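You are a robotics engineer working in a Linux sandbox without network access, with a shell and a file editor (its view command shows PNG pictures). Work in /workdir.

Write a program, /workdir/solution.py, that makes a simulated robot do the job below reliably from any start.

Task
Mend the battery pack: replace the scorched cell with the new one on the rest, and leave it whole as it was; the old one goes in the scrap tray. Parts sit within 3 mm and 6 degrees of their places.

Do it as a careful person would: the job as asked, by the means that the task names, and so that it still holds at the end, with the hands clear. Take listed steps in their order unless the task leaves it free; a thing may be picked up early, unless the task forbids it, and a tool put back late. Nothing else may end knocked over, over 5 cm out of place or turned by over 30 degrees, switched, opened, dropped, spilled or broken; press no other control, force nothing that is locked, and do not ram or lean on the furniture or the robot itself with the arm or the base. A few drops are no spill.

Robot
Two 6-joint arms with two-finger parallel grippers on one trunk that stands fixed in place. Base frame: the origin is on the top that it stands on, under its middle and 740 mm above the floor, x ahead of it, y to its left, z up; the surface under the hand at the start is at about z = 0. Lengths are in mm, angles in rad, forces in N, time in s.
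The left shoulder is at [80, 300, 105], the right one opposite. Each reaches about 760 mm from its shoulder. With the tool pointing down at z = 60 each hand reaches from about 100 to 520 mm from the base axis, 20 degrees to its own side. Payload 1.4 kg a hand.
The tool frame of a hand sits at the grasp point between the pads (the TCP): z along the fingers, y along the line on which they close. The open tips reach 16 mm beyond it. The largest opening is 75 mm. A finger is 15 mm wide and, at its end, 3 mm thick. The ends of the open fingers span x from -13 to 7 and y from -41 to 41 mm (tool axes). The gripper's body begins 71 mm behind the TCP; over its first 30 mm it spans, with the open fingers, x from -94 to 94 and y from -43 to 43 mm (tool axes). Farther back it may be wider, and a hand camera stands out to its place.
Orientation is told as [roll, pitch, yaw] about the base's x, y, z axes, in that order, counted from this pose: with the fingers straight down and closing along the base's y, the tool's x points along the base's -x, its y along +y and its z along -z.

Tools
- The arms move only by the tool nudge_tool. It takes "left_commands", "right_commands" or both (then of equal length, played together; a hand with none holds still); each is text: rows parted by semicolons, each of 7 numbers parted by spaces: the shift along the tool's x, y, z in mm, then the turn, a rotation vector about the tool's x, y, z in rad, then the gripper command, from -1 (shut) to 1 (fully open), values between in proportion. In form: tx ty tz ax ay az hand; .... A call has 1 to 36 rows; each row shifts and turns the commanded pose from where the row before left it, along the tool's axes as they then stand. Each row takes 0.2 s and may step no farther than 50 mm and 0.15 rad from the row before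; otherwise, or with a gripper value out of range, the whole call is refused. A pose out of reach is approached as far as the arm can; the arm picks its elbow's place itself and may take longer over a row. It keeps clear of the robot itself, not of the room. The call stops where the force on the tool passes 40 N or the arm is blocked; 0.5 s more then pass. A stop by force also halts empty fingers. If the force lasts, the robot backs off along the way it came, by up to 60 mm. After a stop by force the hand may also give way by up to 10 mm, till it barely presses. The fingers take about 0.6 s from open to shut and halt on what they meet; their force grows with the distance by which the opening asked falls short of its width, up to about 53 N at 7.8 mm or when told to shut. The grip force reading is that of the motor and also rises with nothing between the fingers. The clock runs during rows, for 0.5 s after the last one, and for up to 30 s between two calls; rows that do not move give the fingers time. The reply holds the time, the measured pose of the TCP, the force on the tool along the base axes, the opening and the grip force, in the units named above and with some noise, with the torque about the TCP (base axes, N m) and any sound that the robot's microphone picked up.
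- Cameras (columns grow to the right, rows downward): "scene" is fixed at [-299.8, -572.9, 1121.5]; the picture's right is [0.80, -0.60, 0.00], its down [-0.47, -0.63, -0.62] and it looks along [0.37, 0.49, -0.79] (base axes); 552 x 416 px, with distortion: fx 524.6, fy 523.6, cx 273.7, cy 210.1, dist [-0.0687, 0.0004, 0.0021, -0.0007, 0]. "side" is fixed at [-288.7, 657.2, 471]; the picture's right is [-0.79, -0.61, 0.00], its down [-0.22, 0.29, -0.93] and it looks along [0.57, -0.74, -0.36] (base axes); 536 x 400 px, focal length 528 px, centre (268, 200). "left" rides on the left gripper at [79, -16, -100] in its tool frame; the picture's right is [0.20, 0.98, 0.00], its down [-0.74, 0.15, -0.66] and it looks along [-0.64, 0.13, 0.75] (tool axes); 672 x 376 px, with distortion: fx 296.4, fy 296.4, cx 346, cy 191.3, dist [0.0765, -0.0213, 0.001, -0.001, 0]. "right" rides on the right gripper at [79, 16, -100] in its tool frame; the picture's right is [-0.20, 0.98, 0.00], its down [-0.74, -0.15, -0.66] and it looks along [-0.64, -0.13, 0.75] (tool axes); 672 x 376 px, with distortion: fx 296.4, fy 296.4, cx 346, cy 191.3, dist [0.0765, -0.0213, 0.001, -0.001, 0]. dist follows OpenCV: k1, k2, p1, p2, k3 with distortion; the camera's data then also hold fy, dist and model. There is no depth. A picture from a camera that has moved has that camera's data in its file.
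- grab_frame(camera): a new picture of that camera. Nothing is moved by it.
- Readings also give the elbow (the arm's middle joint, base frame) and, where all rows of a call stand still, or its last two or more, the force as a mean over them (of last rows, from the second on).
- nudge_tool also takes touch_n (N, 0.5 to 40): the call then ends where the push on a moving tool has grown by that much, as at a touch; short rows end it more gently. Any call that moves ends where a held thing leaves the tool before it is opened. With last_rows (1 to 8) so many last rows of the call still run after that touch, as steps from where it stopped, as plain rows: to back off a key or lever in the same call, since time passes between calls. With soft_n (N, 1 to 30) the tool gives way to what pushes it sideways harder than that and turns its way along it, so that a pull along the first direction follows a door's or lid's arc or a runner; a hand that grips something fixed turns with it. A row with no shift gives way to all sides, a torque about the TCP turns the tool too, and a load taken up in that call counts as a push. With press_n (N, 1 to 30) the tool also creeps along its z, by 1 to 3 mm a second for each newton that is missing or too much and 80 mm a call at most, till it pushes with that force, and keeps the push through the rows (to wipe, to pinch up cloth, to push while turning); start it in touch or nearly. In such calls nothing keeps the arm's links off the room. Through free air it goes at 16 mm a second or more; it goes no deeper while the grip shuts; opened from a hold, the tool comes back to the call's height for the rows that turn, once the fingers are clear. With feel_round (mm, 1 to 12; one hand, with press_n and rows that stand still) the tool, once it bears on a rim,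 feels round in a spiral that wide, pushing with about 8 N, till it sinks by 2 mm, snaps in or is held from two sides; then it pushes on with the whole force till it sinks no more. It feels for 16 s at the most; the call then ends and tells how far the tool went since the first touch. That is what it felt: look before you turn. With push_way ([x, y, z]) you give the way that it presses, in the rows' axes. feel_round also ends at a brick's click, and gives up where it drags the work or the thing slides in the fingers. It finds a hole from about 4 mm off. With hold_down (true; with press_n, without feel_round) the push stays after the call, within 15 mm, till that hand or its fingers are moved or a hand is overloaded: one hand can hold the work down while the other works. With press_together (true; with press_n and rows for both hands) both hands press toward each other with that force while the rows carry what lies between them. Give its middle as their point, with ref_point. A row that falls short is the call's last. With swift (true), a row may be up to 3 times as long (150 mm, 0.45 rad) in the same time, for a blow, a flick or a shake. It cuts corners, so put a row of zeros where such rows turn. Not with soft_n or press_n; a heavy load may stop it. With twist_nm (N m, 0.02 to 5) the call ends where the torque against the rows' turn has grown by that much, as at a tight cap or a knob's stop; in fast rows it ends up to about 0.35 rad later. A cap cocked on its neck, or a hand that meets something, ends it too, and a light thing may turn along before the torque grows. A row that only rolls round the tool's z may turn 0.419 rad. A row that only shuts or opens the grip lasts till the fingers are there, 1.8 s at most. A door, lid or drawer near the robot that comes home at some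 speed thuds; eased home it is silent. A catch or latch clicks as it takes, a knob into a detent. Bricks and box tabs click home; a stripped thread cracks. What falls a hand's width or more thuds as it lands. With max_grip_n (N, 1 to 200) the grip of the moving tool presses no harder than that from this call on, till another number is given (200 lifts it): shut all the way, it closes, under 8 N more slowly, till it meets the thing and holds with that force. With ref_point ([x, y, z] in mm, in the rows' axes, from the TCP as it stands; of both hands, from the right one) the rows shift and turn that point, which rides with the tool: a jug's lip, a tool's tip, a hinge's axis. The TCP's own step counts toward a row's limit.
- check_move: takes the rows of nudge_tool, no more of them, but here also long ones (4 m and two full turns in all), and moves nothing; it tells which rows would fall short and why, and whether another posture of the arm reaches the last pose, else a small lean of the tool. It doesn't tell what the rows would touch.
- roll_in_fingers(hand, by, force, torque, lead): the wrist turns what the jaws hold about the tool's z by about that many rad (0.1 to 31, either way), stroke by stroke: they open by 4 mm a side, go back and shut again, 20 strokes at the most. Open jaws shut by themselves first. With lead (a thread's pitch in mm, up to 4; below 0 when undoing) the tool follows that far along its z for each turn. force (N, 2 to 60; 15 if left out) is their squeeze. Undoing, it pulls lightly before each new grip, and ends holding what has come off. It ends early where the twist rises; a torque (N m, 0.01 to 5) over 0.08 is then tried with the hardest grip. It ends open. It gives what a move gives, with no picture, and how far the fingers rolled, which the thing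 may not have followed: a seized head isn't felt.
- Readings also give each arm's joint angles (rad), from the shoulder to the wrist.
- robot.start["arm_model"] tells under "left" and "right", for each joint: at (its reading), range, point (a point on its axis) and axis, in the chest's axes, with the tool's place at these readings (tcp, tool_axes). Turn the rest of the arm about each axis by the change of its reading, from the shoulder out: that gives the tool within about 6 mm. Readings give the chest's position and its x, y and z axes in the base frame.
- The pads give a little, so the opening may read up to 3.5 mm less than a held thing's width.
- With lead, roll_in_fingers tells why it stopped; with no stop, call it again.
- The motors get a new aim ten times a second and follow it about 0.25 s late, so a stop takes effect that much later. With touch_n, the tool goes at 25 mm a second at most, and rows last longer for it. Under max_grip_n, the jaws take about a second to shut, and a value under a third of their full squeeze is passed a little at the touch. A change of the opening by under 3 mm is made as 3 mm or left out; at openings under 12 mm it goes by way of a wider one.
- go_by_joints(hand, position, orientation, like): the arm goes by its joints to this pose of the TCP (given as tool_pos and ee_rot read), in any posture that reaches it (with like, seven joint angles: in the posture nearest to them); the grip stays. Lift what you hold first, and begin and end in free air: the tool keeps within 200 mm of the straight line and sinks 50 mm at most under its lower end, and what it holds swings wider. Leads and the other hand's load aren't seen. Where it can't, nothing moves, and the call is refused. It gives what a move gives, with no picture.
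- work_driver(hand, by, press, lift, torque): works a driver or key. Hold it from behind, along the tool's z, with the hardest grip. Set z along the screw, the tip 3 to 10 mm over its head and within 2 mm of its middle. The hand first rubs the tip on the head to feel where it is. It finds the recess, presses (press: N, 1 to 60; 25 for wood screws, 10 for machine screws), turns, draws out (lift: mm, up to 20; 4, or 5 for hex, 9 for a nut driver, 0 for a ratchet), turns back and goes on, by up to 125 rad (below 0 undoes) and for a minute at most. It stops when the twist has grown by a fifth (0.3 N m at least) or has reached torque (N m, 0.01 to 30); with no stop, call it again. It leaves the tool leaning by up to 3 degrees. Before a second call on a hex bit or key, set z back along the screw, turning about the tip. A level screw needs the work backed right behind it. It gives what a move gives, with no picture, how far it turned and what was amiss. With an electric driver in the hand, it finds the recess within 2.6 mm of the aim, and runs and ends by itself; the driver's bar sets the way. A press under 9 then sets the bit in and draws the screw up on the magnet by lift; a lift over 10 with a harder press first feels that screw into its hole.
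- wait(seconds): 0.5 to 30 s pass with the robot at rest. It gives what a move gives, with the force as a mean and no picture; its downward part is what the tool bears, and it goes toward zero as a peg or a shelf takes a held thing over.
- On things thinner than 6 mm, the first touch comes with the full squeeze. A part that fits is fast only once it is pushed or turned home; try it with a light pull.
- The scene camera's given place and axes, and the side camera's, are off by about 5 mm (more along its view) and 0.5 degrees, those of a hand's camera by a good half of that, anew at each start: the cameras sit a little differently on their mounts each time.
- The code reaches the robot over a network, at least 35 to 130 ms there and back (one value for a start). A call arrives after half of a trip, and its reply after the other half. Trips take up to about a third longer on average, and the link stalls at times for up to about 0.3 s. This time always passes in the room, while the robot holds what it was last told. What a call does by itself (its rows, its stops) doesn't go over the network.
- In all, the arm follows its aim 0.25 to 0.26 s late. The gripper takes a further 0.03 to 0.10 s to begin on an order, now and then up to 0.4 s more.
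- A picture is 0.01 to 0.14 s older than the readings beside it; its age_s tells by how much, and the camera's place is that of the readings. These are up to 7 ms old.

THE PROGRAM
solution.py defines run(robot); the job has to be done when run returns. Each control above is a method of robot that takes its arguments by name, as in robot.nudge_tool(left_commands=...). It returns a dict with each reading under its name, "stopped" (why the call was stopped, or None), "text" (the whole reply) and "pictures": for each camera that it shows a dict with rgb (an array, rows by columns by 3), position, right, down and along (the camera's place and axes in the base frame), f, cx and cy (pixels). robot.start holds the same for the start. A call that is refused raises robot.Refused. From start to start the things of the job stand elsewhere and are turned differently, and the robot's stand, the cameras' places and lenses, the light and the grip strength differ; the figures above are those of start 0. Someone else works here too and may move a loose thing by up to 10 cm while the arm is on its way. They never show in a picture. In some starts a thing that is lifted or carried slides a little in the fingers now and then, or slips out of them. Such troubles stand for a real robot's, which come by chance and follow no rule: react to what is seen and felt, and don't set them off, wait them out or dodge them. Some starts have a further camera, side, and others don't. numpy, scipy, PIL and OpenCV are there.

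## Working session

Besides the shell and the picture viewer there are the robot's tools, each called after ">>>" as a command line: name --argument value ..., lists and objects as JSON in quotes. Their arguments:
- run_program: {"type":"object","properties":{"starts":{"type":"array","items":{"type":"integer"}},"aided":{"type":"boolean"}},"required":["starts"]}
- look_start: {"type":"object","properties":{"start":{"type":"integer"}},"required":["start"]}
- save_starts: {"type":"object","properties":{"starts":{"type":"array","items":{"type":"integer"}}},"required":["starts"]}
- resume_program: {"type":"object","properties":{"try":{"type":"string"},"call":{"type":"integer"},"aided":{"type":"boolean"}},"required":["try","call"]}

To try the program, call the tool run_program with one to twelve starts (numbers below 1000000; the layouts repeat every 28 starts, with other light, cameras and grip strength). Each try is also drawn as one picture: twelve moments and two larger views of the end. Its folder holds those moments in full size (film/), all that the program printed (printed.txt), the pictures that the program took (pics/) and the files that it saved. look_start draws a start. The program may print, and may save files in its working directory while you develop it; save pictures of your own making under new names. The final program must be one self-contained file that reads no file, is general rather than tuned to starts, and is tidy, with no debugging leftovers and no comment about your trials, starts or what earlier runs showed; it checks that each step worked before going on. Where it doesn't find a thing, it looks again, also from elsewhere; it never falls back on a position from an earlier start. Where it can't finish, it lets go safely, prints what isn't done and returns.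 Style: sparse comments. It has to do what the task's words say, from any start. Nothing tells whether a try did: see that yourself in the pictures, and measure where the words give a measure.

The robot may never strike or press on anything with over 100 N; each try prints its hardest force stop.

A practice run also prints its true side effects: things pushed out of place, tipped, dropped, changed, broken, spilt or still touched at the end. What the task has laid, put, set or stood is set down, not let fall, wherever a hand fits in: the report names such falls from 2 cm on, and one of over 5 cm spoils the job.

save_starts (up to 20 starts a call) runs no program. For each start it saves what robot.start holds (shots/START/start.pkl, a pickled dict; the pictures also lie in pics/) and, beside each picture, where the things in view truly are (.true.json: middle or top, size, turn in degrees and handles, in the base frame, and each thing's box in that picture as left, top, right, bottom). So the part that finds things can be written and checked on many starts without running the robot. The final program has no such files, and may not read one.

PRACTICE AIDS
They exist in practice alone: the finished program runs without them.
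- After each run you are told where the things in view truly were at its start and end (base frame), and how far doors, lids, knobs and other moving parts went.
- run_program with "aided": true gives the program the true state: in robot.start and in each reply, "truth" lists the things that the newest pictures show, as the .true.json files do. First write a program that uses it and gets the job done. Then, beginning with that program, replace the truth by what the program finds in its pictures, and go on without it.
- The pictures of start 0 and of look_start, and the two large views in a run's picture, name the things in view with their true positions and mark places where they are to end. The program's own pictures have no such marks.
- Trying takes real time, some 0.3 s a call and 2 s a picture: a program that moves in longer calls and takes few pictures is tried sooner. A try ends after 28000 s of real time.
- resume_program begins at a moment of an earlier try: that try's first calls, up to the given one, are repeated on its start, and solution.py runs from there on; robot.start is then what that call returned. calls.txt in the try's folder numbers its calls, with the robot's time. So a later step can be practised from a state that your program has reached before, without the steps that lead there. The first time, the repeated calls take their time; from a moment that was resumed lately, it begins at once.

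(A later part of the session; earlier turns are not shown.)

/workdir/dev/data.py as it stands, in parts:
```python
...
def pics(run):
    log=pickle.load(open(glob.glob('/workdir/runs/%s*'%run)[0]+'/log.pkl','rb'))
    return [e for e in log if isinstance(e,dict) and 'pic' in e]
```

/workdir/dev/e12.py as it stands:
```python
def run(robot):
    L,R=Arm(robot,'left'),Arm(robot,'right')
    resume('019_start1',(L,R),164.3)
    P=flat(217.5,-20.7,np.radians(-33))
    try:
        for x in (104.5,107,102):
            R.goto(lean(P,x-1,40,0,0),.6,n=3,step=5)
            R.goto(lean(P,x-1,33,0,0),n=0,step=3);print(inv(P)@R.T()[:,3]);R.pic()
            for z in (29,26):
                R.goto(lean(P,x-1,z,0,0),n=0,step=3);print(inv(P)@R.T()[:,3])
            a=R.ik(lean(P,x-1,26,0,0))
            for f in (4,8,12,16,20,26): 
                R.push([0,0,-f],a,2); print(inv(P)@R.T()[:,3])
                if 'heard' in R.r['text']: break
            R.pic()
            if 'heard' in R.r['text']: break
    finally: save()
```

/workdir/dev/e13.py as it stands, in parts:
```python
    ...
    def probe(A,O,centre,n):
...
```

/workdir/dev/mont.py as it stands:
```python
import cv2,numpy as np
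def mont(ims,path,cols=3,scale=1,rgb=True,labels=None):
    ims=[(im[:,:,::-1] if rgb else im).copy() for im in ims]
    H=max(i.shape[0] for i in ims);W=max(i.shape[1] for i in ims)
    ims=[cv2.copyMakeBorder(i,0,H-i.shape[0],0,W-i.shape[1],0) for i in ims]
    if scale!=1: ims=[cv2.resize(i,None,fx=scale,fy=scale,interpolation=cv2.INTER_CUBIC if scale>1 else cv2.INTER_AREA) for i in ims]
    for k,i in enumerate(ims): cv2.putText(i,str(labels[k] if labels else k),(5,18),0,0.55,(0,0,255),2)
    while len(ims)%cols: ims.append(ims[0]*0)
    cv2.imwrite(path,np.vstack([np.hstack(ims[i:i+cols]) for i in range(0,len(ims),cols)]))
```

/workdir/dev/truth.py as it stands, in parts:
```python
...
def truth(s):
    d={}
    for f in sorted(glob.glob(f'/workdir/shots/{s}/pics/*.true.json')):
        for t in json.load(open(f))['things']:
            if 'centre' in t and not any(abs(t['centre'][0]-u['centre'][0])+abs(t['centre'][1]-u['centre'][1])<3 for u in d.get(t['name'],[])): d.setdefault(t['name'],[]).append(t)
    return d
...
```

```bash
cd /workdir; cat dev/truth.py; cat dev/data.py; cat dev/pics.py; cat dev/vis0.py; cat dev/sph.py
```

```text
import json,glob,pickle
def truth(s):
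    d={}
    for f in sorted(glob.glob(f'/workdir/shots/{s}/pics/*.true.json')):
        for t in json.load(open(f))['things']:
            if 'centre' in t and not any(abs(t['centre'][0]-u['centre'][0])+abs(t['centre'][1]-u['centre'][1])<3 for u in d.get(t['name'],[])): d.setdefault(t['name'],[]).append(t)
    return d
def start(s): return pickle.load(open(f'/workdir/shots/{s}/start.pkl','rb'))
import glob,pickle
def pics(run):
    log=pickle.load(open(glob.glob('/workdir/runs/%s*'%run)[0]+'/log.pkl','rb'))
    return [e for e in log if isinstance(e,dict) and 'pic' in e]
import sys,glob,pickle; sys.path.insert(0,'dev')
from mont import *
run=sorted(glob.glob('runs/*'))[-1] if len(sys.argv)<2 or sys.argv[1]=='-' else glob.glob('runs/'+sys.argv[1]+'*')[0]
log=pickle.load(open(run+'/log.pkl','rb'))
P=[e for e in log if 'pic' in e]
idx=eval(sys.argv[2]) if len(sys.argv)>2 else range(len(P))
idx=[i for i in idx if i<len(P)]
cols=int(sys.argv[3]) if len(sys.argv)>3 else 3; sc=float(sys.argv[4]) if len(sys.argv)>4 else 1
crop=eval(sys.argv[5]) if len(sys.argv)>5 else (0,999,0,999)
g=lambda im:(255*(im/255.)**0.5).astype(np.uint8)
mont([g(P[i]['pic']['rgb'][crop[0]:crop[1],crop[2]:crop[3]]) for i in idx],'v/a.png',cols,sc,labels=['%d %s %s'%(i,P[i]['cam'],P[i]['tag']) for i in idx]); print(run,len(P))
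from kin import *
from scipy import ndimage
def T_of(R,p):
    T=np.eye(4);T[:3,:3]=R;T[:3,3]=p;return T
def inv(T): return T_of(T[:3,:3].T,-T[:3,:3].T@T[:3,3])
def app(T,P): return np.asarray(P)@T[:3,:3].T+T[:3,3]
def twist(x): return T_of(rexp(x[3:]),x[:3])
def flat(x,y,yaw,z=0): return T_of(rz(yaw),[x,y,z])
TABLE,DARK,YELLOW,WHITE,GREEN,RED,UNKNOWN=range(7)
COL=np.array([[90,125,90],[55,52,58],[215,165,45],[200,195,190],[50,160,115],[170,45,45],[0,0,0]],float)
COL=np.vstack([COL,COL*0.5])
class View:
    def __init__(s,pic):
        s.rgb=pic['rgb']; s.h,s.w=s.rgb.shape[:2]
        s.f=np.array([pic['f'],pic.get('fy',pic['f'])]); s.c=np.array([pic['cx'],pic['cy']])-0.5
        s.dist=np.array(pic.get('dist',np.zeros(5)),float)
        U,_,V=np.linalg.svd(np.array([pic['right'],pic['down'],pic['along']]).T)
        s.T=T_of(U@V,pic['position'])
        im=cv2.GaussianBlur(s.rgb.astype(np.float32),(0,0),0.7)
        r,g,b=im[::4,::4].reshape(-1,3).T
        m=(g>1.12*r)&(g>1.12*b)&(g>35)
        s.gain=COL[0]/np.median(np.c_[r,g,b][m],0) if m.sum()>200 else np.ones(3)
        s.im=(im*s.gain).astype(np.float32)
        s.mask=np.zeros((s.h,s.w),bool)
    def project(s,Pc):
        z=np.maximum(Pc[...,2],1e-3); x=Pc[...,0]/z; y=Pc[...,1]/z
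        r2=np.minimum(x*x+y*y,2.2); k1,k2,p1,p2,k3=s.dist
        k=1+r2*(k1+r2*(k2+r2*k3))
        return np.stack([x*k+2*p1*x*y+p2*(r2+2*x*x),y*k+p1*(r2+2*y*y)+2*p2*x*y],-1)*s.f+s.c
    def rays(s,uv):
        uv=np.asarray(uv,float); d=np.concatenate([(uv-s.c)/s.f,np.ones(uv.shape[:-1]+(1,))],-1)
        for _ in range(6): d[...,:2]+=(uv-s.project(d))/s.f*0.95
        return d
    def sample(s,uv,im=None):
        im=s.im if im is None else im
        sh=uv.shape[:-1]; uv=uv.reshape(-1,1,2).astype(np.float32)
        out=np.concatenate([cv2.remap(im,uv[i:i+30000],None,cv2.INTER_LINEAR,borderMode=cv2.BORDER_REPLICATE) for i in range(0,len(uv),30000)])
        return out.reshape(sh+im.shape[2:])
    def inside(s,uv,m=3): return (uv[...,0]>m)&(uv[...,0]<s.w-1-m)&(uv[...,1]>m)&(uv[...,1]<s.h-1-m)
def box(x0,x1,y0,y1,z0,z1,mat): return ('box',np.array([x0,y0,z0],float),np.array([x1,y1,z1],float),mat)
def cast(prims,o,d):
    """prims: list of (T_cam_body^-1, prim)"""
    best=np.full(len(d),np.inf); idx=np.full(len(d),-1); top=np.ones(len(d),bool)
    for i,(Ti,pr) in enumerate(prims):
        oo=Ti[:3,3]; dd=d@Ti[:3,:3].T; dd=np.where(abs(dd)<1e-9,1e-9,dd)
        t0=(pr[1]-oo)/dd;t1=(pr[2]-oo)/dd
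        tn=np.minimum(t0,t1).max(1);tf=np.maximum(t0,t1).min(1)
        hit=(tn<=tf)&(tn>0)&(tn<best); best[hit]=tn[hit]; idx[hit]=i; top[hit]=np.minimum(t0,t1).argmax(1)[hit]==2
    return idx,best,top
def edge_points(pr,step=3):
    lo,hi=pr[1],pr[2];P=[];D=[];K=[]
    for a in range(3):
        L=hi[a]-lo[a]
        if L<3: continue
        n=max(2,int(L/step)) if L<100 else int(L/step/2); t=lo[a]+1.2+(L-2.4)*(np.arange(n)+.5)/n
        b,c=(a+1)%3,(a+2)%3
        for ib in (0,1):
            for ic in (0,1):
                if hi[2]-lo[2]<0.5 and ((b==2 and ib==0) or (c==2 and ic==0)): continue
                p=np.zeros((n,3));p[:,a]=t;p[:,b]=(lo,hi)[ib][b];p[:,c]=(lo,hi)[ic][c]
                P.append(p);D.append(np.tile(np.eye(3)[a],(n,1)));K.append(np.tile([a,ib,ic],(n,1)))
    return np.vstack(P),np.vstack(D),np.vstack(K)
def edges(v,Tc,bodies,step=3):
    prims=[(inv(inv(Tc)@T),pr) for T,m in bodies for pr in m]; owner=[i for i,(T,m) in enumerate(bodies) for pr in m]
    mats=np.array([pr[-1] for _,pr in prims]+[TABLE])
    P=[];Pc=[];Dc=[];I=[];K=[]
    for i,(Ti,pr) in enumerate(prims):
        p,d,k=edge_points(pr,step);T=inv(Ti);P.append(p);Pc.append(app(T,p));Dc.append(d@T[:3,:3].T);I+=[i]*len(p);K.append(k)
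    P,Pc,Dc,K=map(np.vstack,(P,Pc,Dc,K));I=np.array(I)
    uv=v.project(Pc); t=v.project(Pc+0.1*Dc)-uv; t/=np.linalg.norm(t,axis=1,keepdims=True)+1e-12
    n=t[:,::-1]*[1,-1]
    ok=v.inside(uv)&(Pc[:,2]>15)
    ok[ok]&=~v.mask[uv[ok,1].astype(int),uv[ok,0].astype(int)]
    P,Pc,uv,n,I,K=P[ok],Pc[ok],uv[ok],n[ok],I[ok],K[ok]
    hit=[cast(prims,None,v.rays(uv+k*n)) for k in (-1.8,-0.15,0.15,1.8)]
    m=[mats[h[0]]+7*~h[2] for h in hit]
    own=((hit[1][0]==I)&(abs(hit[1][1]-Pc[:,2])<1.5))|((hit[2][0]==I)&(abs(hit[2][1]-Pc[:,2])<1.5))
    ok=own&(m[1]!=m[2])&(m[0]==m[1])&(m[2]==m[3])&(m[1]%7!=UNKNOWN)&(m[2]%7!=UNKNOWN)&((m[1]%7!=DARK)|(m[2]%7!=DARK))&(app(Tc,Pc)[:,2]>4)
    return dict(P=P[ok],uv=uv[ok],n=n[ok],body=np.array(owner)[I[ok]],a=m[1][ok],b=m[2][ok],prim=I[ok],K=K[ok])
def measure(v,E,L):
    s=np.arange(-L-2,L+2.01,0.5)
    prof=np.sqrt(np.maximum(v.sample(E['uv'][:,None]+s[None,:,None]*E['n'][:,None]),0))
    e=np.sqrt(COL[E['b']])-np.sqrt(COL[E['a']]); en=np.linalg.norm(e,axis=1); e=e/en[:,None]
    D=prof[:,4:]-prof[:,:-4]; sc=np.einsum('nsk,nk->ns',D,e); s=s[2:-2]
    cos=sc/(np.linalg.norm(D,axis=2)+1e-6)
    w=np.minimum(sc,0.8*en[:,None])*np.clip((cos-0.5)/0.3,0,1)*np.exp(-0.5*(s/L)**2)
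    peak=np.zeros_like(sc,bool); peak[:,1:-1]=(sc[:,1:-1]>=sc[:,:-2])&(sc[:,1:-1]>sc[:,2:])
    w=w*peak; k=np.clip(w.argmax(1),1,len(s)-2); i=np.arange(len(k))
    a,b,c=sc[i,k-1],sc[i,k],sc[i,k+1]
    off=s[k]+0.5*np.clip(0.5*(a-c)/np.minimum(a-2*b+c,-1e-6),-1,1)
    return off,w[i,k]>0.15*en
def draw(v,Tc,bodies,sc=2,E=None):
    im=cv2.resize(v.rgb,None,fx=sc,fy=sc,interpolation=cv2.INTER_CUBIC)
    E=edges(v,Tc,bodies) if E is None else E
    for u in E['uv']: cv2.circle(im,tuple(np.round(((u+.5)*sc-.5)*8).astype(int)),8,(255,0,255),-1,cv2.LINE_AA,3)
    return im
def fit_cam(v,Tc,bodies,Ls=(25,15,8,4,2.5,2),sig=(15,.1)):
    T0=Tc.copy(); W=np.r_[[1/sig[0]]*3,[1/sig[1]]*3]; x=np.zeros(6)
    for L in Ls:
        Tc=T0@twist(x);E=edges(v,Tc,bodies)
        if len(E['uv'])<10: return Tc,E,0,None
        off,ok=measure(v,E,L)
        Pw=np.array([app(bodies[b][0],p) for b,p in zip(E['body'],E['P'])])[ok]
        tgt=(E['uv']+off[:,None]*E['n'])[ok];n=E['n'][ok]
        f=lambda x:((v.project(app(inv(T0@twist(x)),Pw))-tgt)*n).sum(1)
        for it in range(6):
            r=f(x);J=np.array([(f(x+d)-r)/d.sum() for d in np.diag([1e-2]*3+[1e-4]*3)]).T
            c=max(0.4,L*0.5*0.7**it); w=1/(1+(r/c)**2)/max(c,1)**2
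            H=J.T@(J*w[:,None])+np.diag(W**2)
            x=x-np.linalg.solve(H,J.T@(w*r)+W**2*x)
    r=f(x);E['ok']=ok;E['r']=r;E['tgt']=tgt
    return T0@twist(x),E,(abs(r)<1).sum()/len(ok),H
def clip_model(): return [box(-9,9,-20.5,20.5,25,28,YELLOW),box(-9,9,-20.5,-17.5,2,28,YELLOW),box(-9,9,17.5,20.5,2,28,YELLOW)]
def pack_bodies(T):
    return [(T,[box(-148,148,-17,17,0,25,DARK),box(-35,35,-12.3,12.3,25,25.1,WHITE),box(-23,23,17,30,0,9.5,UNKNOWN)]),(T@flat(104,0,0),clip_model()),(T@flat(-104,0,0),clip_model())]
def finger_mask(v,h):
    m=np.zeros((v.h,v.w),np.uint8)
    P=[np.array([[262,158],[275,180],[288,330],[335,320],[345,340],[465,335],[440,250],[415,150],[425,128],[480,195],[570,235],[615,290],[560,376],[80,376],[130,290],[215,215]])]
    if h=='left': P=[np.c_[692-P[0][:,0],P[0][:,1]]]
    cv2.fillPoly(m,P,1); v.mask=cv2.dilate(m,np.ones((9,9),np.uint8))>0
from kin import *
def hand_spheres(w,s):
    g=w/2
    S=[(x,sg*(g+y),z,r) for sg in (-1,1) for x,y,z,r in [(-3,1,11,7),(-6,3,-1,10),(-13,5,-18,13),(-23,7,-40,18),(-35,9,-62,24)]]
    S+=[(-44,0,-88,50),(-44,0,-128,36),(79,-16*s,-112,30),(30,-8*s,-118,20)]
    return np.array(S,float)
def spheres(h,a,w):
    p,R,P,A,J=fk(h,a,True);S=hand_spheres(w,SIDE[h]);C=S[:,:3]@R.T+p
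    L=[(P[4],40),(P[3],42)]+[(P[3]+(P[2]-P[3])*t,38) for t in (.2,.4,.6,.8)]+[(P[2],48)]+[(P[2]+(P[1]-P[2])*t,38) for t in (.25,.5,.75,1)]
    return np.vstack([np.c_[C,S[:,3]],[np.r_[c,r] for c,r in L]])
```

```bash
cd /workdir; cat dev/t4.py; cat dev/f3.py; head -c 3500 truth.txt; python3 -c "
import sys; sys.path.insert(0,'dev')
from truth import *
import json
t=truth(1)
for k,v in (t.items() if isinstance(t,dict) else enumerate(t)): print(k,v)
"
```

```text
import sys; sys.path.insert(0,'dev')
from vis0 import *
from scipy.optimize import least_squares
np.set_printoptions(precision=2,suppress=True,linewidth=220)
out=pickle.load(open(sys.argv[1] if len(sys.argv)>1 else 'dev/t2.pkl','rb'))
log=pickle.load(open('runs/004_start1/log.pkl','rb'))
for h in ('right','left'):
  D=[o for o in out if o[0]==h]
  L=[e for e in log[1:] if e['h']==h]
  A=[ik(h,*pose(e['r'],h)) for e in L]; S=[np.sign(A[i+1]-A[i]) for i in range(24)]
  M=inv(T_of(*pose(D[0][1],h)[::-1]))@D[0][3]
  def grav(a):
    p,R,P,Ax,J=fk(h,a,True); com=[P[0],(P[1]+P[2])/2,(P[2]+P[3])/2,(P[3]+P[4])/2,P[4],(P[4]+p)/2]; ms=[0,1.2,0.9,.4,.35,.6]
    return np.array([sum(np.cross(com[k]-P[j],[0,0,-9.81*ms[k]])@Ax[j] for k in range(j,6))/1000 for j in range(6)])
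  G=[grav(a) for a in A[1:25]]
  for name,use in (('offs+mount',[1,1,0,0,0,0]),('+base',[1,1,1,0,0,0]),('+grav',[1,1,1,1,0,0]),('+backlash',[1,1,1,0,1,0]),('+grav+backlash',[1,1,1,1,1,0]),('+gain',[1,1,1,1,1,1])):
    sig=np.r_[[.05]*6,[3]*3,[.005]*3,[3]*3,[.01]*3,[.02]*6,[.02]*6,[.03]*6]*np.repeat(use,6)
    def res(z,raw=False):
        x=z*sig;o=[]
        for i,d in enumerate(D):
            a=A[i+1]; a=a+x[:6]+x[18:24]*G[i]-x[24:30]*S[i]+x[30:36]*(a-[0,.3,0,1.2,0,0])
            p,R=fk(h,a); Bc=flat(217,-20,0); Tc=Bc@twist(x[12:18])@inv(Bc)@T_of(R,p)@M@twist(x[6:12])
            e=inv(d[2])@Tc; e=np.r_[e[:3,3],rlog(e[:3,:3])]
            if raw: e=inv(d[2]@inv(M))@Tc@inv(M); o.append(np.r_[e[:3,3],57*rlog(e[:3,:3])]); continue
            C=np.linalg.inv(d[5])+np.diag([.3]*3+[.002]*3)**2
            o.append(np.linalg.solve(np.linalg.cholesky(C),e))
        return np.array(o) if raw else np.r_[np.concatenate(o),z]
    s=least_squares(res,np.zeros(36),loss='soft_l1',f_scale=2);x=s.x*sig
    print(h,name,round(s.cost),'med',np.median(abs(res(s.x,True)),0));print('   off',x[:6]*57,'mount',x[6:9],x[9:12]*57,'base',x[12:15],x[15:18]*57);print('   grav',x[18:24]*1e3,'bl',x[24:30]*1e3,'gain',x[30:]*100)
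exec(open('src/a_base.py').read())
import pickle,sys
sys.path.insert(0,'dev'); import kin
q=np.array([.3,.4,-.1,1.1,.2,-.5]); print(abs(forward(1,q)[:3,3]-kin.fk('left',q)[0]).max(),abs(forward(1,q)[:3,:3]-kin.fk('left',q)[1]).max(),backward(1,forward(1,q)))
np.set_printoptions(precision=2,suppress=True)
for s in (3,5,9,14,21):
    S=pickle.load(open('shots/%d/start.pkl'%s,'rb'))
    print(s,[(h,kin.canon(h,S[h+'_joint angles'])) for h in ('left','right')])
def mount(side):
    M=np.eye(4); M[:3,:3]=np.array([[.2025*side,.9793,0],[-.738,.1527*side,-.657],[-.6435,.1333*side,.7538]]).T; M[:3,3]=79.3,-16.2*side,-100.4; return M
g=np.stack(np.meshgrid(np.arange(-50,850,5.),np.arange(-650,650,5.),indexing='ij'),-1); P=np.dstack([g,0*g[...,0]])
def cover(side,q):
    C=forward(side,q)@mount(side); c=apply(inverse(C),P); uv=c[...,:2]/np.maximum(c[...,2:],1e-3)*296+[346,191]
    u,v=uv[...,0],uv[...,1]; ok=(c[...,2]>0)&(u>15)&(u<657)&(v>5)&(v<370)
    ok&=~((abs(u-346)<(v-140)*.6)|((v>305)&(abs(u-346+30*side)<130)))
    res=296/norm(c)*(C[2,3]/norm(c))**.5
    print(side,q,'tcp',forward(side,q)[:3,3],'cam',C[:3,3]); return ok*res
ims=[]
for a1,a5,a6 in eval(sys.argv[1]):
    im=cover(1,np.array([a1,-.25,-.27,1.48,a5,a6])); ims.append(im)
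ims.append(np.max(ims,0)); ims.append(np.maximum(ims[-1],ims[-1][:,::-1]))
out=[]
for im in ims:
    im=cv2.applyColorMap(np.clip(im*400,0,255).astype(np.uint8),cv2.COLORMAP_JET)
    im[::20]//=2; im[:,10::20]//=2; im[10]=255; im[:,130]=255; out.append(np.pad(im[::-1,::-1],((2,2),(2,2),(0,0))))
cv2.imwrite('v/a.png',np.hstack(out))
0
    battery lid [128.0, 0.0, 15.0] [296.0, 34.0, 19.0] -81.0 0
    battery shell [135.0, 2.0, 8.0] [296.0, 47.0, 16.0] -81.0 0
    cell [338.0, 193.0, 9.0] [65.0, 18.0, 18.0] 94.0 0
    leaflet [517.0, 4.0, 133.0] [420.0, 193.0, 265.0] -93.0 0
    lid clip [112.0, 103.0, 15.0] [18.0, 41.0, 26.0] -81.0 0
    lid clip [145.0, -102.0, 15.0] [18.0, 41.0, 26.0] -81.0 0
    rest [270.0, 260.0, 7.0] [80.0, 50.0, 14.0] -90.0 0
    scrap tray [300.0, -164.0, 14.0] [120.0, 90.0, 28.0] -54.0 0
    other: ['blue keycap', 'green keycap', 'keycap board', 'purple keycap', 'red keycap', 'switch plate', 'yellow keycap']
1
    battery lid [217.0, -20.0, 15.0] [296.0, 34.0, 19.0] -35.0 0
    battery shell [221.0, -15.0, 8.0] [296.0, 47.0, 16.0] -35.0 0
    cell [72.0, 129.0, 9.0] [65.0, 18.0, 18.0] 25.0 0
    leaflet [523.0, -34.0, 133.0] [420.0, 193.0, 265.0] -89.0 0
    lid clip [132.0, 39.0, 15.0] [18.0, 41.0, 26.0] -35.0 0
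    lid clip [303.0, -79.0, 15.0] [18.0, 41.0, 26.0] -35.0 0
    rest [270.0, 260.0, 7.0] [80.0, 50.0, 14.0] -90.0 0
    scrap tray [286.0, -288.0, 14.0] [120.0, 90.0, 28.0] -125.0 0
    other: ['blue keycap', 'keycap board', 'orange keycap', 'purple keycap', 'red keycap', 'switch plate', 'thumb nut']
2
    battery lid [362.0, -137.0, 15.0] [296.0, 34.0, 19.0] -58.0 0
    battery shell [368.0, -134.0, 8.0] [296.0, 47.0, 16.0] -58.0 0
    cell [323.0, 219.0, 9.0] [65.0, 18.0, 18.0] 2.0 0
    leaflet [592.0, -139.0, 133.0] [420.0, 193.0, 265.0] -89.0 0
    lid clip [308.0, -48.0, 15.0] [18.0, 41.0, 26.0] -58.0 0
    lid clip [417.0, -226.0, 15.0] [18.0, 41.0, 26.0] -58.0 0
    rest [320.0, 110.0, 7.0] [80.0, 50.0, 14.0] -90.0 0
    scrap tray [391.0, -379.0, 14.0] [120.0, 90.0, 28.0] -93.0 0
    other: ['blue keycap', 'keycap board', 'orange keycap', 'purple keycap', 'red keycap', 'switch plate', 'thumb nut']
3
    battery lid [250.0, -128.0, 15.0] [296.0, 34.0, 19.0] -3.0 0
    battery shell [251.0, -122.0, 8.0] [296.0, 47.0, 16.0] -3.0 0
    cell [179.0, 66.0, 9.0] [65.0, 18.0, 18.0] -69.0 0
    leaflet [483.0, 53.0, 133.0] [420.0, 193.0, 265.0] -44.0 0
    lid clip [146.0, -122.0, 15.0] [18.0, 41.0, 26.0] -3.0 0
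    lid clip [354.0, -134.0, 15.0] [18.0, 41.0, 26.0] -3.0 0
    rest [78.0, 92.0, 7.0] [80.0, 50.0, 14.0] -45.0 0
    scrap tray [494.0, -271.0, 14.0] [120.0, 90.0, 28.0] -65.0 0
    other: []
4
    battery lid [298.0, -147.0, 15.0] [296.0, 34.0, 19.0] -73.0 0
    battery shell [304.0, -145.0, 8.0] [296.0, 47.0, 16.0] -73.0 0
    cell [433.0, 94.0, 9.0] [65.0, 18.0, 18.0] 151.0 0
    leaflet [586.0, -301.0, 133.0] [420.0, 193.0, 265.0] -102.0 0
    lid clip [267.0, -48.0, 15.0] [18.0, 41.0, 26.0] -73.0 0
    lid clip [329.0, -246.0, 15.0] [18.0, 41.0, 26.0] -73.0 0
    scrap tray [333.0, -389.0, 14.0] [120.0, 90.0, 28.0] 152.0 0
    other: ['blue keycap', 'green keycap', 'keycap board', 'orange keycap', 'purple keycap', 'red keycap', 'switch plate', 'thumb nut']
5
    battery lid [377.0, 233.0, 15.0] [296.0, 34.0, 19.0] -178.0 0
    battery shell [377.0, 227.0, 8.0] [296.0, 47.0, 16.0] -178.0 0
    cell [561.0, 416.0, 9.0] [65.0, 18.0, 18.0] -73.0 0
    leaflet [509.0, 11.0, 133.0] [420.0, 193.0, 265.0] -133.0 0
    lid clip [273.0, 230.0, 15.0] [18.0, 41.0, 26.0] -178.0 0
    lid clip [481.0, 236.0, 15.0] [18.0, 41.0, 26.0] -178.0 0
    rest [516.0, 346.0, 7.0] [80.0, 50.0, 14.0] -135.0 0
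    scrap tray [218.0, 37.0, 14.0] [120.0, 90.0, 28.0] -98.0 0
    other: ['orange keycap', 'red keycap']
6
    battery lid [243.0, -battery shell [{'name': 'battery shell', 'centre': [221.0, -15.0, 8.0], 'size': [296.0, 47.0, 16.0], 'yaw': -35.0, 'tilt': 0, 'foot_top_z': [0.0, 16.0]}]
cell [{'name': 'cell', 'centre': [72.0, 129.0, 9.0], 'size': [65.0, 18.0, 18.0], 'yaw': 25.0, 'tilt': 0, 'foot_top_z': [0.0, 18.0]}]
battery lid [{'name': 'battery lid', 'centre': [217.0, -20.0, 15.0], 'size': [296.0, 34.0, 19.0], 'yaw': -35.0, 'tilt': 0, 'foot_top_z': [6.0, 25.0]}]
lid clip [{'name': 'lid clip', 'centre': [132.0, 39.0, 15.0], 'size': [18.0, 41.0, 26.0], 'yaw': -35.0, 'tilt': 0, 'foot_top_z': [2.0, 28.0]}, {'name': 'lid clip', 'centre': [303.0, -79.0, 15.0], 'size': [18.0, 41.0, 26.0], 'yaw': -35.0, 'tilt': 0, 'foot_top_z': [2.0, 28.0]}]
scrap tray [{'name': 'scrap tray', 'centre': [286.0, -288.0, 14.0], 'size': [120.0, 90.0, 28.0], 'yaw': -125.0, 'tilt': 0, 'foot_top_z': [0.0, 28.0]}]
rest [{'name': 'rest', 'centre': [270.0, 260.0, 7.0], 'size': [80.0, 50.0, 14.0], 'yaw': -90.0, 'tilt': 0, 'foot_top_z': [0.0, 14.0]}]
leaflet [{'name': 'leaflet', 'centre': [523.0, -34.0, 133.0], 'size': [420.0, 193.0, 265.0], 'yaw': -89.0, 'tilt': 0, 'foot_top_z': [0.0, 265.0], 'box': [-12, 91, 204, 392]}]
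orange keycap [{'name': 'orange keycap', 'centre': [231.0, 522.0, 12.0], 'size': [18.0, 18.0, 12.0], 'yaw': -90.0, 'tilt': 0, 'foot_top_z': [6.0, 18.0]}]
switch plate [{'name': 'switch plate', 'centre': [350.0, 580.0, 16.0], 'size': [194.0, 34.0, 4.0], 'yaw': -90.0, 'tilt': 0, 'foot_top_z': [14.0, 18.0], 'box': [643, -3, 700, 65]}]
thumb nut [{'name': 'thumb nut', 'centre': [290.0, 580.0, 12.0], 'size': [18.0, 18.0, 12.0], 'yaw': 0.0, 'tilt': 0, 'foot_top_z': [6.0, 18.0]}]
keycap board [{'name': 'keycap board', 'centre': [265.0, 580.0, 7.0], 'size': [200.0, 250.0, 14.0], 'yaw': -90.0, 'tilt': 0, 'foot_top_z': [0.0, 14.0], 'box': [602, -8, 700, 97]}]
red keycap [{'name': 'red keycap', 'centre': [173.0, 522.0, 12.0], 'size': [18.0, 18.0, 12.0], 'yaw': -90.0, 'tilt': 0, 'foot_top_z': [6.0, 18.0]}]
purple keycap [{'name': 'purple keycap', 'centre': [231.0, 580.0, 12.0], 'size': [18.0, 18.0, 12.0], 'yaw': -90.0, 'tilt': 0, 'foot_top_z': [6.0, 18.0]}]
blue keycap [{'name': 'blue keycap', 'centre': [173.0, 580.0, 12.0], 'size': [18.0, 18.0, 12.0], 'yaw': -90.0, 'tilt': 0, 'foot_top_z': [6.0, 18.0]}]
```

```bash
cd /workdir; python3 dev/pics.py 004 "[3,10,20,30]" 2 1.0; cp v/a.png v/b.png; python3 - <<'E'
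import sys; sys.path.insert(0,'dev')
from data import *
for r in ('010','011','012','013','014','015','016','017','018','019','020','021'):
    P=pics(r); print(r,[(i,e['cam'][0],e['tag']) for i,e in enumerate(P)])
print(P[0].keys(), P[0]['pic'].keys(), P[0]['r'].keys())
E
```

```text
010 [(0, 'r', ''), (1, 'r', ''), (2, 'r', ''), (3, 's', '')]
011 [(0, 'r', ''), (1, 'r', ''), (2, 'r', ''), (3, 'r', ''), (4, 'r', ''), (5, 'r', ''), (6, 'r', '')]
012 [(0, 'r', ''), (1, 'r', ''), (2, 'r', ''), (3, 'r', ''), (4, 'r', ''), (5, 'r', ''), (6, 'l', ''), (7, 'l', ''), (8, 'l', '')]
013 [(0, 'l', ''), (1, 'l', ''), (2, 'l', ''), (3, 'r', ''), (4, 'r', ''), (5, 'r', '')]
014 [(0, 'r', ''), (1, 'l', ''), (2, 'r', ''), (3, 'l', ''), (4, 'r', ''), (5, 'r', ''), (6, 'r', ''), (7, 'r', ''), (8, 'r', '')]
015 [(0, 'l', ''), (1, 'l', ''), (2, 'l', ''), (3, 'l', ''), (4, 'l', '')]
016 [(0, 'l', ''), (1, 'l', ''), (2, 'l', '')]
017 [(0, 'l', ''), (1, 'l', ''), (2, 'l', '')]
018 [(0, 'r', ''), (1, 'r', ''), (2, 'r', ''), (3, 'r', ''), (4, 'r', ''), (5, 'r', ''), (6, 'r', '')]
019 [(0, 'r', ''), (1, 'r', ''), (2, 'r', ''), (3, 'r', ''), (4, 'r', ''), (5, 'r', ''), (6, 'r', '')]
020 [(0, 'r', ''), (1, 'r', ''), (2, 'r', ''), (3, 'r', ''), (4, 'r', ''), (5, 'r', '')]
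021 [(0, 'l', ''), (1, 'l', ''), (2, 'l', ''), (3, 'l', ''), (4, 's', '')]
dict_keys(['pic', 'cam', 'tag', 'r', 'truth', 'T']) dict_keys(['position', 'right', 'down', 'along', 'f', 'cx', 'cy', 'fy', 'dist', 'model', 'age_s', 'rgb']) dict_keys(['stopped', 'text', 't', 'left_tool_pos', 'left_ee_rot', 'left_force', 'left_wrist_torque', 'left_gripper_width', 'left_grasp_force', 'left_joint angles', 'left_elbow', 'right_tool_pos', 'right_ee_rot', 'right_force', 'right_wrist_torque', 'right_gripper_width', 'right_grasp_force', 'right_joint angles', 'right_elbow', "left joints allow a turn about the tool's z of", 'chest position', 'chest axes', 'truth', 'pictures'])Traceback (most recent call last):
  File "/workdir/dev/pics.py", line 11, in <module>
    mont([g(P[i]['pic']['rgb'][crop[0]:crop[1],crop[2]:crop[3]]) for i in idx],'v/a.png',cols,sc,labels=['%d %s %s'%(i,P[i]['cam'],P[i]['tag']) for i in idx]); print(run,len(P))
                                                                                                                       ~~~~^^^^^^^
KeyError: 'cam'
```

View /workdir/v/b.png

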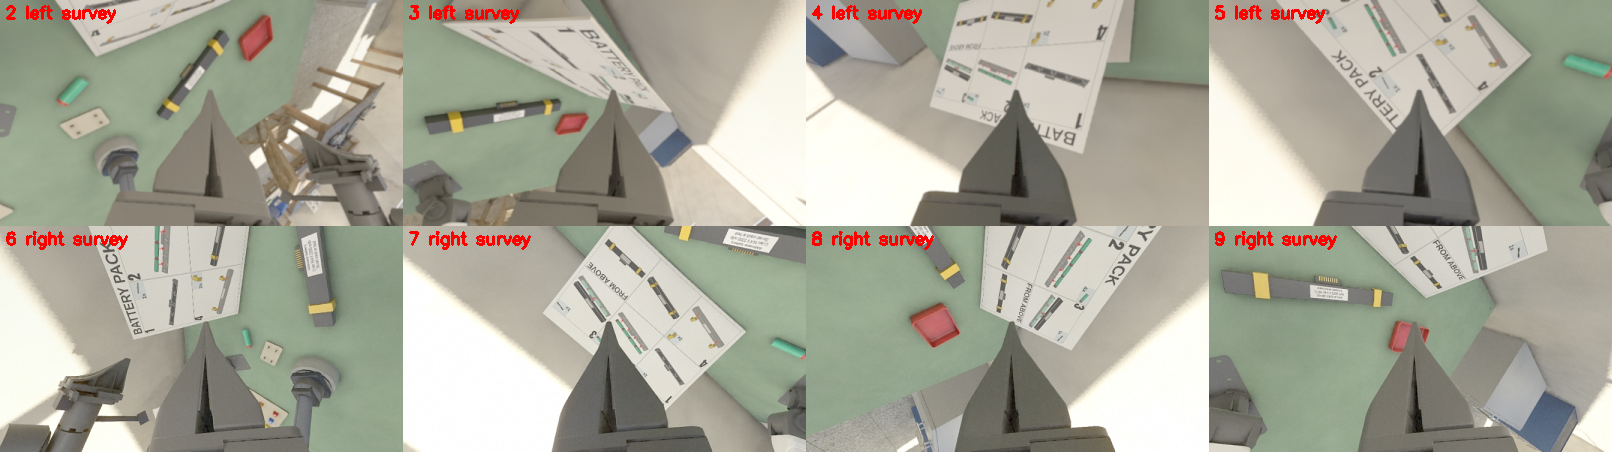

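```bash
cd /workdir; python3 - <<'E'
import sys; sys.path.insert(0,'dev')
from data import *
from mont import *
import numpy as np
g=lambda im:(255*(im/255.)**0.6).astype(np.uint8)
sel=[('010',1),('011',2),('012',2),('014',5),('016',1),('018',3),('019',3),('020',2)]
mont([g(pics(r)[i]['pic']['rgb']) for r,i in sel],'v/a.png',2,1,labels=['%s %d'%s for s in sel])
e=pics('004')[3]; print(e.keys()); e=pics('014')[5]; print(e.keys(),e['truth'])
E
```

```text
dict_keys(['h', 'r', 'cmd', 'pic'])
dict_keys(['pic', 'cam', 'tag', 'r', 'truth']) None
```

View /workdir/v/a.png

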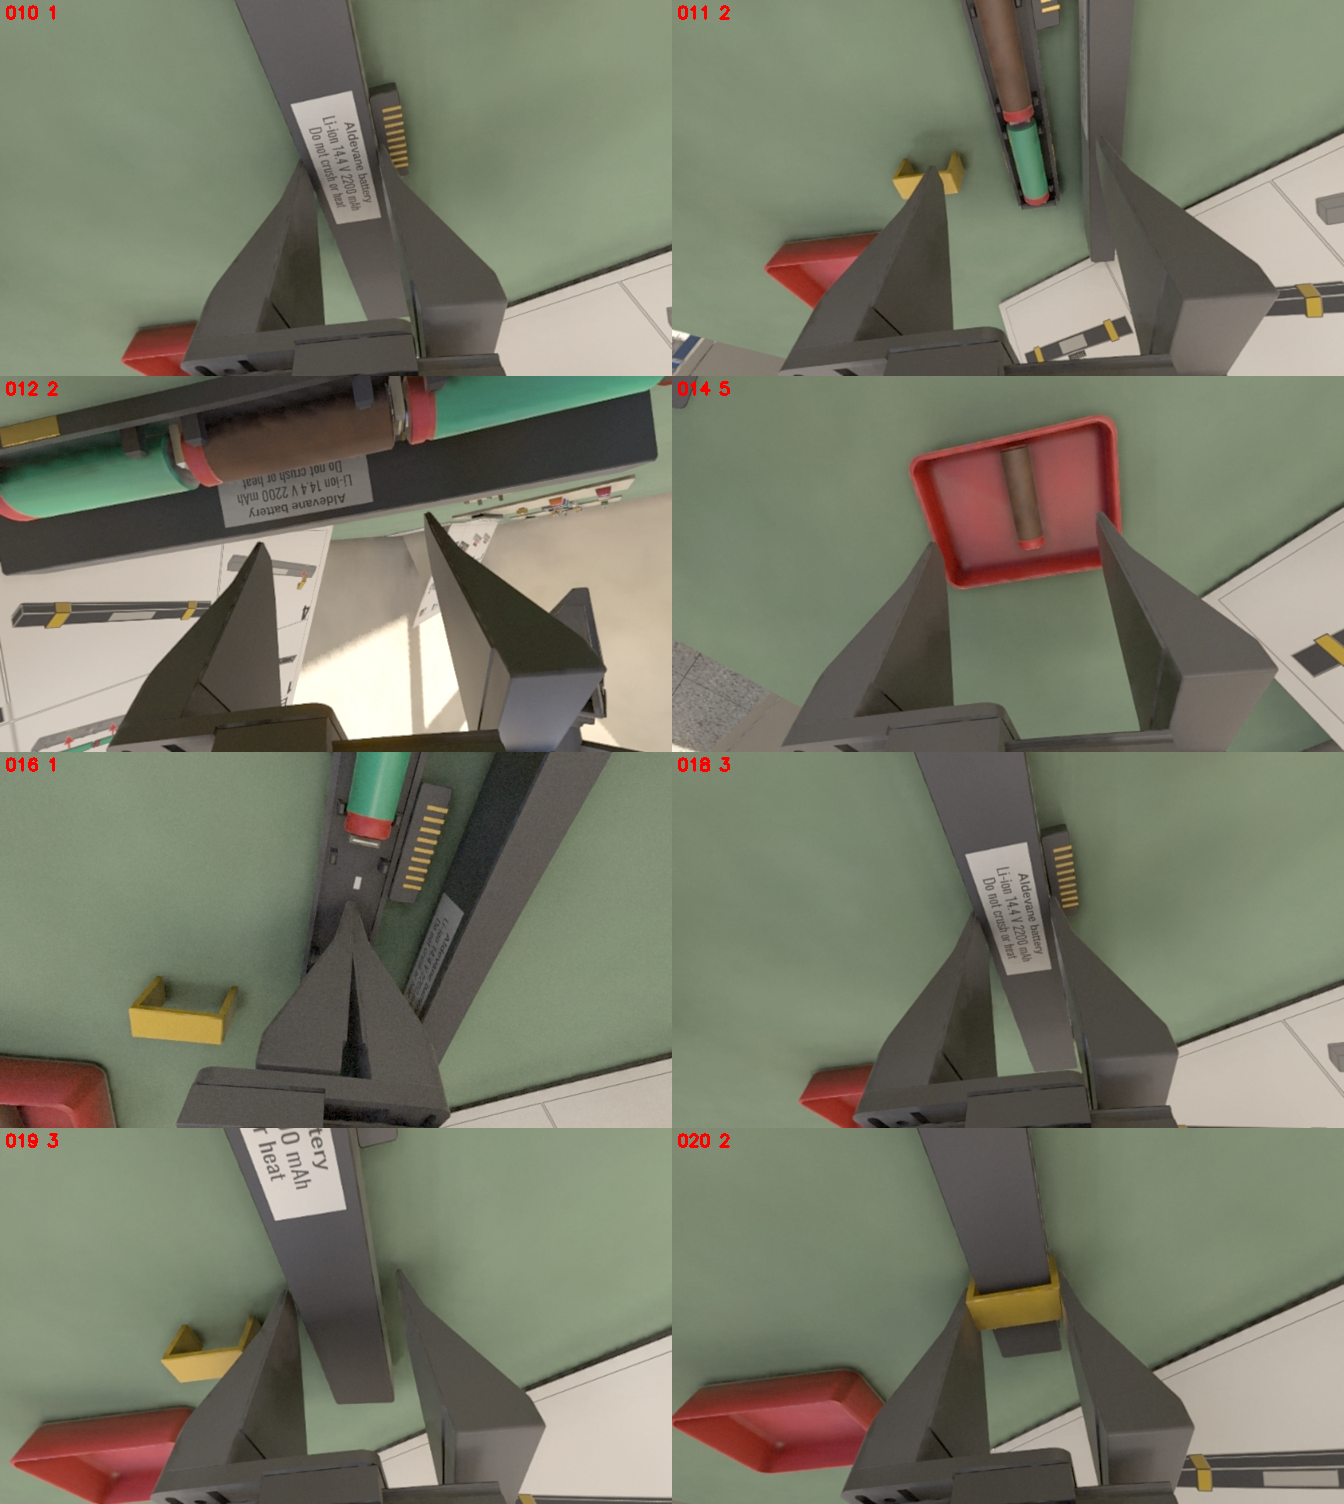

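```bash
cd /workdir; python3 - <<'E'
import sys; sys.path.insert(0,'dev')
from truth import *
import numpy as np
f=lambda t:'%4d,%4d,%4d'%(*t['centre'][:2],t['yaw'])
for s in range(28):
    t=truth(s); g=lambda n:f(t[n][0]) if n in t else '-'
    p=np.array(t['battery lid'][0]['centre'][:2]); c=t['cell'][0] if 'cell' in t else None
    print('%2d pack'%s,g('battery lid'),'dL %3d dR %3d'%(np.hypot(*(p-[60,300])),np.hypot(*(p-[60,-300]))),'cell',g('cell'),c and (c['centre'][2],c['tilt']),'tray',g('scrap tray'),'leaf',g('leaflet'))
E
```

```text
 0 pack  128,   0, -81 dL 307 dR 307 cell  338, 193,  94 (9.0, 0) tray  300,-164, -54 leaf  517,   4, -93
 1 pack  217, -20, -35 dL 356 dR 321 cell   72, 129,  25 (9.0, 0) tray  286,-288,-125 leaf  523, -34, -89
 2 pack  362,-137, -58 dL 531 dR 343 cell  323, 219,   2 (9.0, 0) tray  391,-379, -93 leaf  592,-139, -89
 3 pack  250,-128,  -3 dL 468 dR 256 cell  179,  66, -69 (9.0, 0) tray  494,-271, -65 leaf  483,  53, -44
 4 pack  298,-147, -73 dL 506 dR 282 cell  433,  94, 151 (9.0, 0) tray  333,-389, 152 leaf  586,-301,-102
 5 pack  377, 233,-178 dL 324 dR 620 cell  561, 416, -73 (9.0, 0) tray  218,  37, -98 leaf  509,  11,-133
 6 pack  243,-195, -87 dL 527 dR 210 cell  236, 154, -81 (9.0, 0) tray  369, -66,   4 leaf  591, -34, -89
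 7 pack  374, 204,-173 dL 328 dR 593 cell  617, 374, -77 (9.0, 4) tray  152,  39, 167 leaf  533,  -3,-138
 8 pack  460,  37, -89 dL 478 dR 523 cell  435, 239,  60 (9.0, 0) tray  357,-220,  33 leaf -
 9 pack  353, -54, -47 dL 459 dR 382 cell  166,-139, -74 (9.0, 0) tray  278,-229, -83 leaf  499,  37, -46
10 pack  302,-134,-119 dL 496 dR 293 cell  324, 131,-133 (9.0, 69) tray  325,-386, -90 leaf  584,-147, -81
11 pack  409, 172, -66 dL 371 dR 587 cell  189, 244,  92 (9.0, 0) tray  454, -89,-103 leaf  629, 238, -90
12 pack  411, -14,-119 dL 470 dR 452 cell  518, 329,-139 (9.0, 0) tray  388,-283, -65 leaf  635, -27, -92
13 pack  372, 209,-170 dL 325 dR 597 cell  440, 405, -48 (9.0, 0) tray  152,  71, -87 leaf  520,   2,-140
14 pack  278,-110, -13 dL 464 dR 289 cell  150, 136, 162 (9.0, 0) tray  473,-271, -24 leaf  454,  53, -42
15 pack  270,-229,-114 dL 569 dR 221 cell  279, -13, 153 (9.0, 0) tray  354,-490,-106 leaf  548,-220, -89
16 pack  424,-178,-113 dL 600 dR 383 cell  296, -38,   8 (9.0, 0) tray  211,-339, 111 leaf -
17 pack  276,-155, -94 dL 503 dR 260 cell  305, 143,-160 (9.0, 0) tray  286,-439,-115 leaf  588,-308,-104
18 pack  328,-127,-143 dL 504 dR 318 cell  426, 155, -25 (9.0, 0) tray  353,-374,  31 leaf  634,-190, -90
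19 pack  300, 162, -79 dL 276 dR 520 cell  358, 389,  51 (9.0, 0) tray  172,  12,-155 leaf  545,  10,-134
20 pack  475,  85, -91 dL 467 dR 566 cell  253, 189,   0 (12.0, 7) tray  236,-136,-137 leaf -
21 pack  377,  64, 174 dL 395 dR 482 cell  653,-138,-141 (9.0, 0) tray  350, -98, 155 leaf  558,-295, 179
22 pack  234,-312,-111 dL 636 dR 174 cell  436,-311, -63 (9.0, 0) tray  405,-453,-178 leaf -
23 pack  298, -54,-157 dL 426 dR 342 cell  409, 142, 110 (15.0, 0) tray  250,-239,   1 leaf  592,-186, -91
24 pack  162, -79, -80 dL 392 dR 243 cell  360, -63, 176 (9.0, 0) tray  306,-298,  95 leaf  525,-211, -86
25 pack  194, -80, -52 dL 402 dR 257 cell  288, 212, 111 (9.0, 0) tray  397,-297, -80 leaf -
26 pack  183, -33, -60 dL 354 dR 293 cell  508, 320, -29 (9.0, 0) tray  369,-202, 103 leaf  585, -40,-103
27 pack  419,-124, -93 dL 555 dR 399 cell  366, 144, -49 (9.0, 0) tray  239,-152,-121 leaf  610, -89, -95
```

```bash
cd /workdir; python3 - <<'E'
import pickle,re,numpy as np
P=pickle.load(open('runs/021_start1/probe.pkl','rb'))
print(len(P),type(P[0]), P[0].keys() if isinstance(P[0],dict) else '')
for p in P[:3]+P[60:62]: print({k:(np.round(v,2).tolist() if k in('other','oc') and v is not None and not isinstance(v,tuple) else v) for k,v in p.items() if k!='As'},len(p['As']))
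E
grep -n "probe\|check_move" dev/e12.py dev/e13.py | head; 
```

```text
115 <class 'dict'> dict_keys(['h', 'As', 'other', 'oc', 'w', 'text', 'kind'])
{'h': 'left', 'other': [-0.3, 0.18, -0.05, 1.51, -0.02, -0.31], 'oc': [-0.31, 0.15, -0.03, 1.53, -0.04, -0.34], 'w': (np.float64(1.0), np.float64(1.0)), 'text': "left hand would fall short: row 1, 2, 3, 4, 5, 6, 7, 8, 9, 10, 11, 12, 13, 14, 15, 16, 17, 18, 19, 20, 21, 22, 23, 24, 25, 26, 27, 28, 29, 30, 31, 32, 33, 34, 35 (row 1: the arm would meet the robot's body; short by 88.0 mm and 0.838 rad; no clear posture reaches the last pose from here)", 'kind': (0, 0, 30)} 35
{'h': 'left', 'other': [-0.3, 0.18, -0.05, 1.51, -0.02, -0.31], 'oc': [-0.31, 0.15, -0.03, 1.53, -0.04, -0.34], 'w': (np.float64(1.0), np.float64(1.0)), 'text': "left hand would fall short: row 1, 2, 3, 4, 5, 6, 7, 8, 9, 10, 11, 12, 13, 14, 15, 16, 17, 18, 19, 20, 21, 22, 23, 24, 25, 26, 27, 28, 29, 30, 31, 32, 33, 34, 35 (row 1: the arm would meet the robot's body; short by 336.0 mm and 0.716 rad; no clear posture reaches the last pose from here)", 'kind': (0, 0, 30)} 35
{'h': 'left', 'other': [-0.3, 0.18, -0.05, 1.51, -0.02, -0.31], 'oc': [-0.31, 0.15, -0.03, 1.53, -0.04, -0.34], 'w': (np.float64(1.0), np.float64(1.0)), 'text': "left hand would fall short: row 16, 17, 18, 19, 20, 21, 22, 23, 24, 25, 26, 27, 28, 29, 30, 31, 32, 33, 34, 35 (row 16: the arm would meet the robot's body; short by 4.0 mm and 0.0 rad; no clear posture reaches the last pose from here)", 'kind': (0, 0, 30)} 35
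{'h': 'left', 'other': [0.64, 0.26, 0.09, 1.29, -0.0, 0.62], 'oc': [0.65, 0.27, 0.08, 1.27, 0.01, 0.63], 'w': (np.float64(1.0), np.float64(1.0)), 'text': 'left hand would fall short: row 31, 32, 33, 34, 35 (row 31: the arm would meet the other arm; short by 5.0 mm and 0.0 rad; no clear posture reaches the last pose from here; it does with the tool turned by [0.297, -0.436, 0.035] rad about the base axes)', 'kind': (270, -100, 90)} 35
{'h': 'left', 'other': [0.64, 0.26, 0.09, 1.29, -0.0, 0.62], 'oc': [0.65, 0.27, 0.08, 1.27, 0.01, 0.63], 'w': (np.float64(1.0), np.float64(1.0)), 'text': 'left hand would fall short: row 26, 27, 28, 29, 30, 31, 32, 33, 34, 35 (row 26: the arm would meet the other arm; short by 5.0 mm and 0.0 rad; no clear posture reaches the last pose from here; it does with the tool turned by [-0.262, -0.07, -0.017] rad about the base axes)', 'kind': (270, -100, 90)} 35
dev/e13.py:5:    def probe(A,O,centre,n):
dev/e13.py:15:            try: t=robot.check_move(**{A.h+'_commands':txt(rows)})['text']
dev/e13.py:21:        probe(L,R,(0,0,30),40)
dev/e13.py:26:            probe(L,R,(270,-100,90),25)
dev/e13.py:29:    finally: save(); pickle.dump(PR,open('probe.pkl','wb'))
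```

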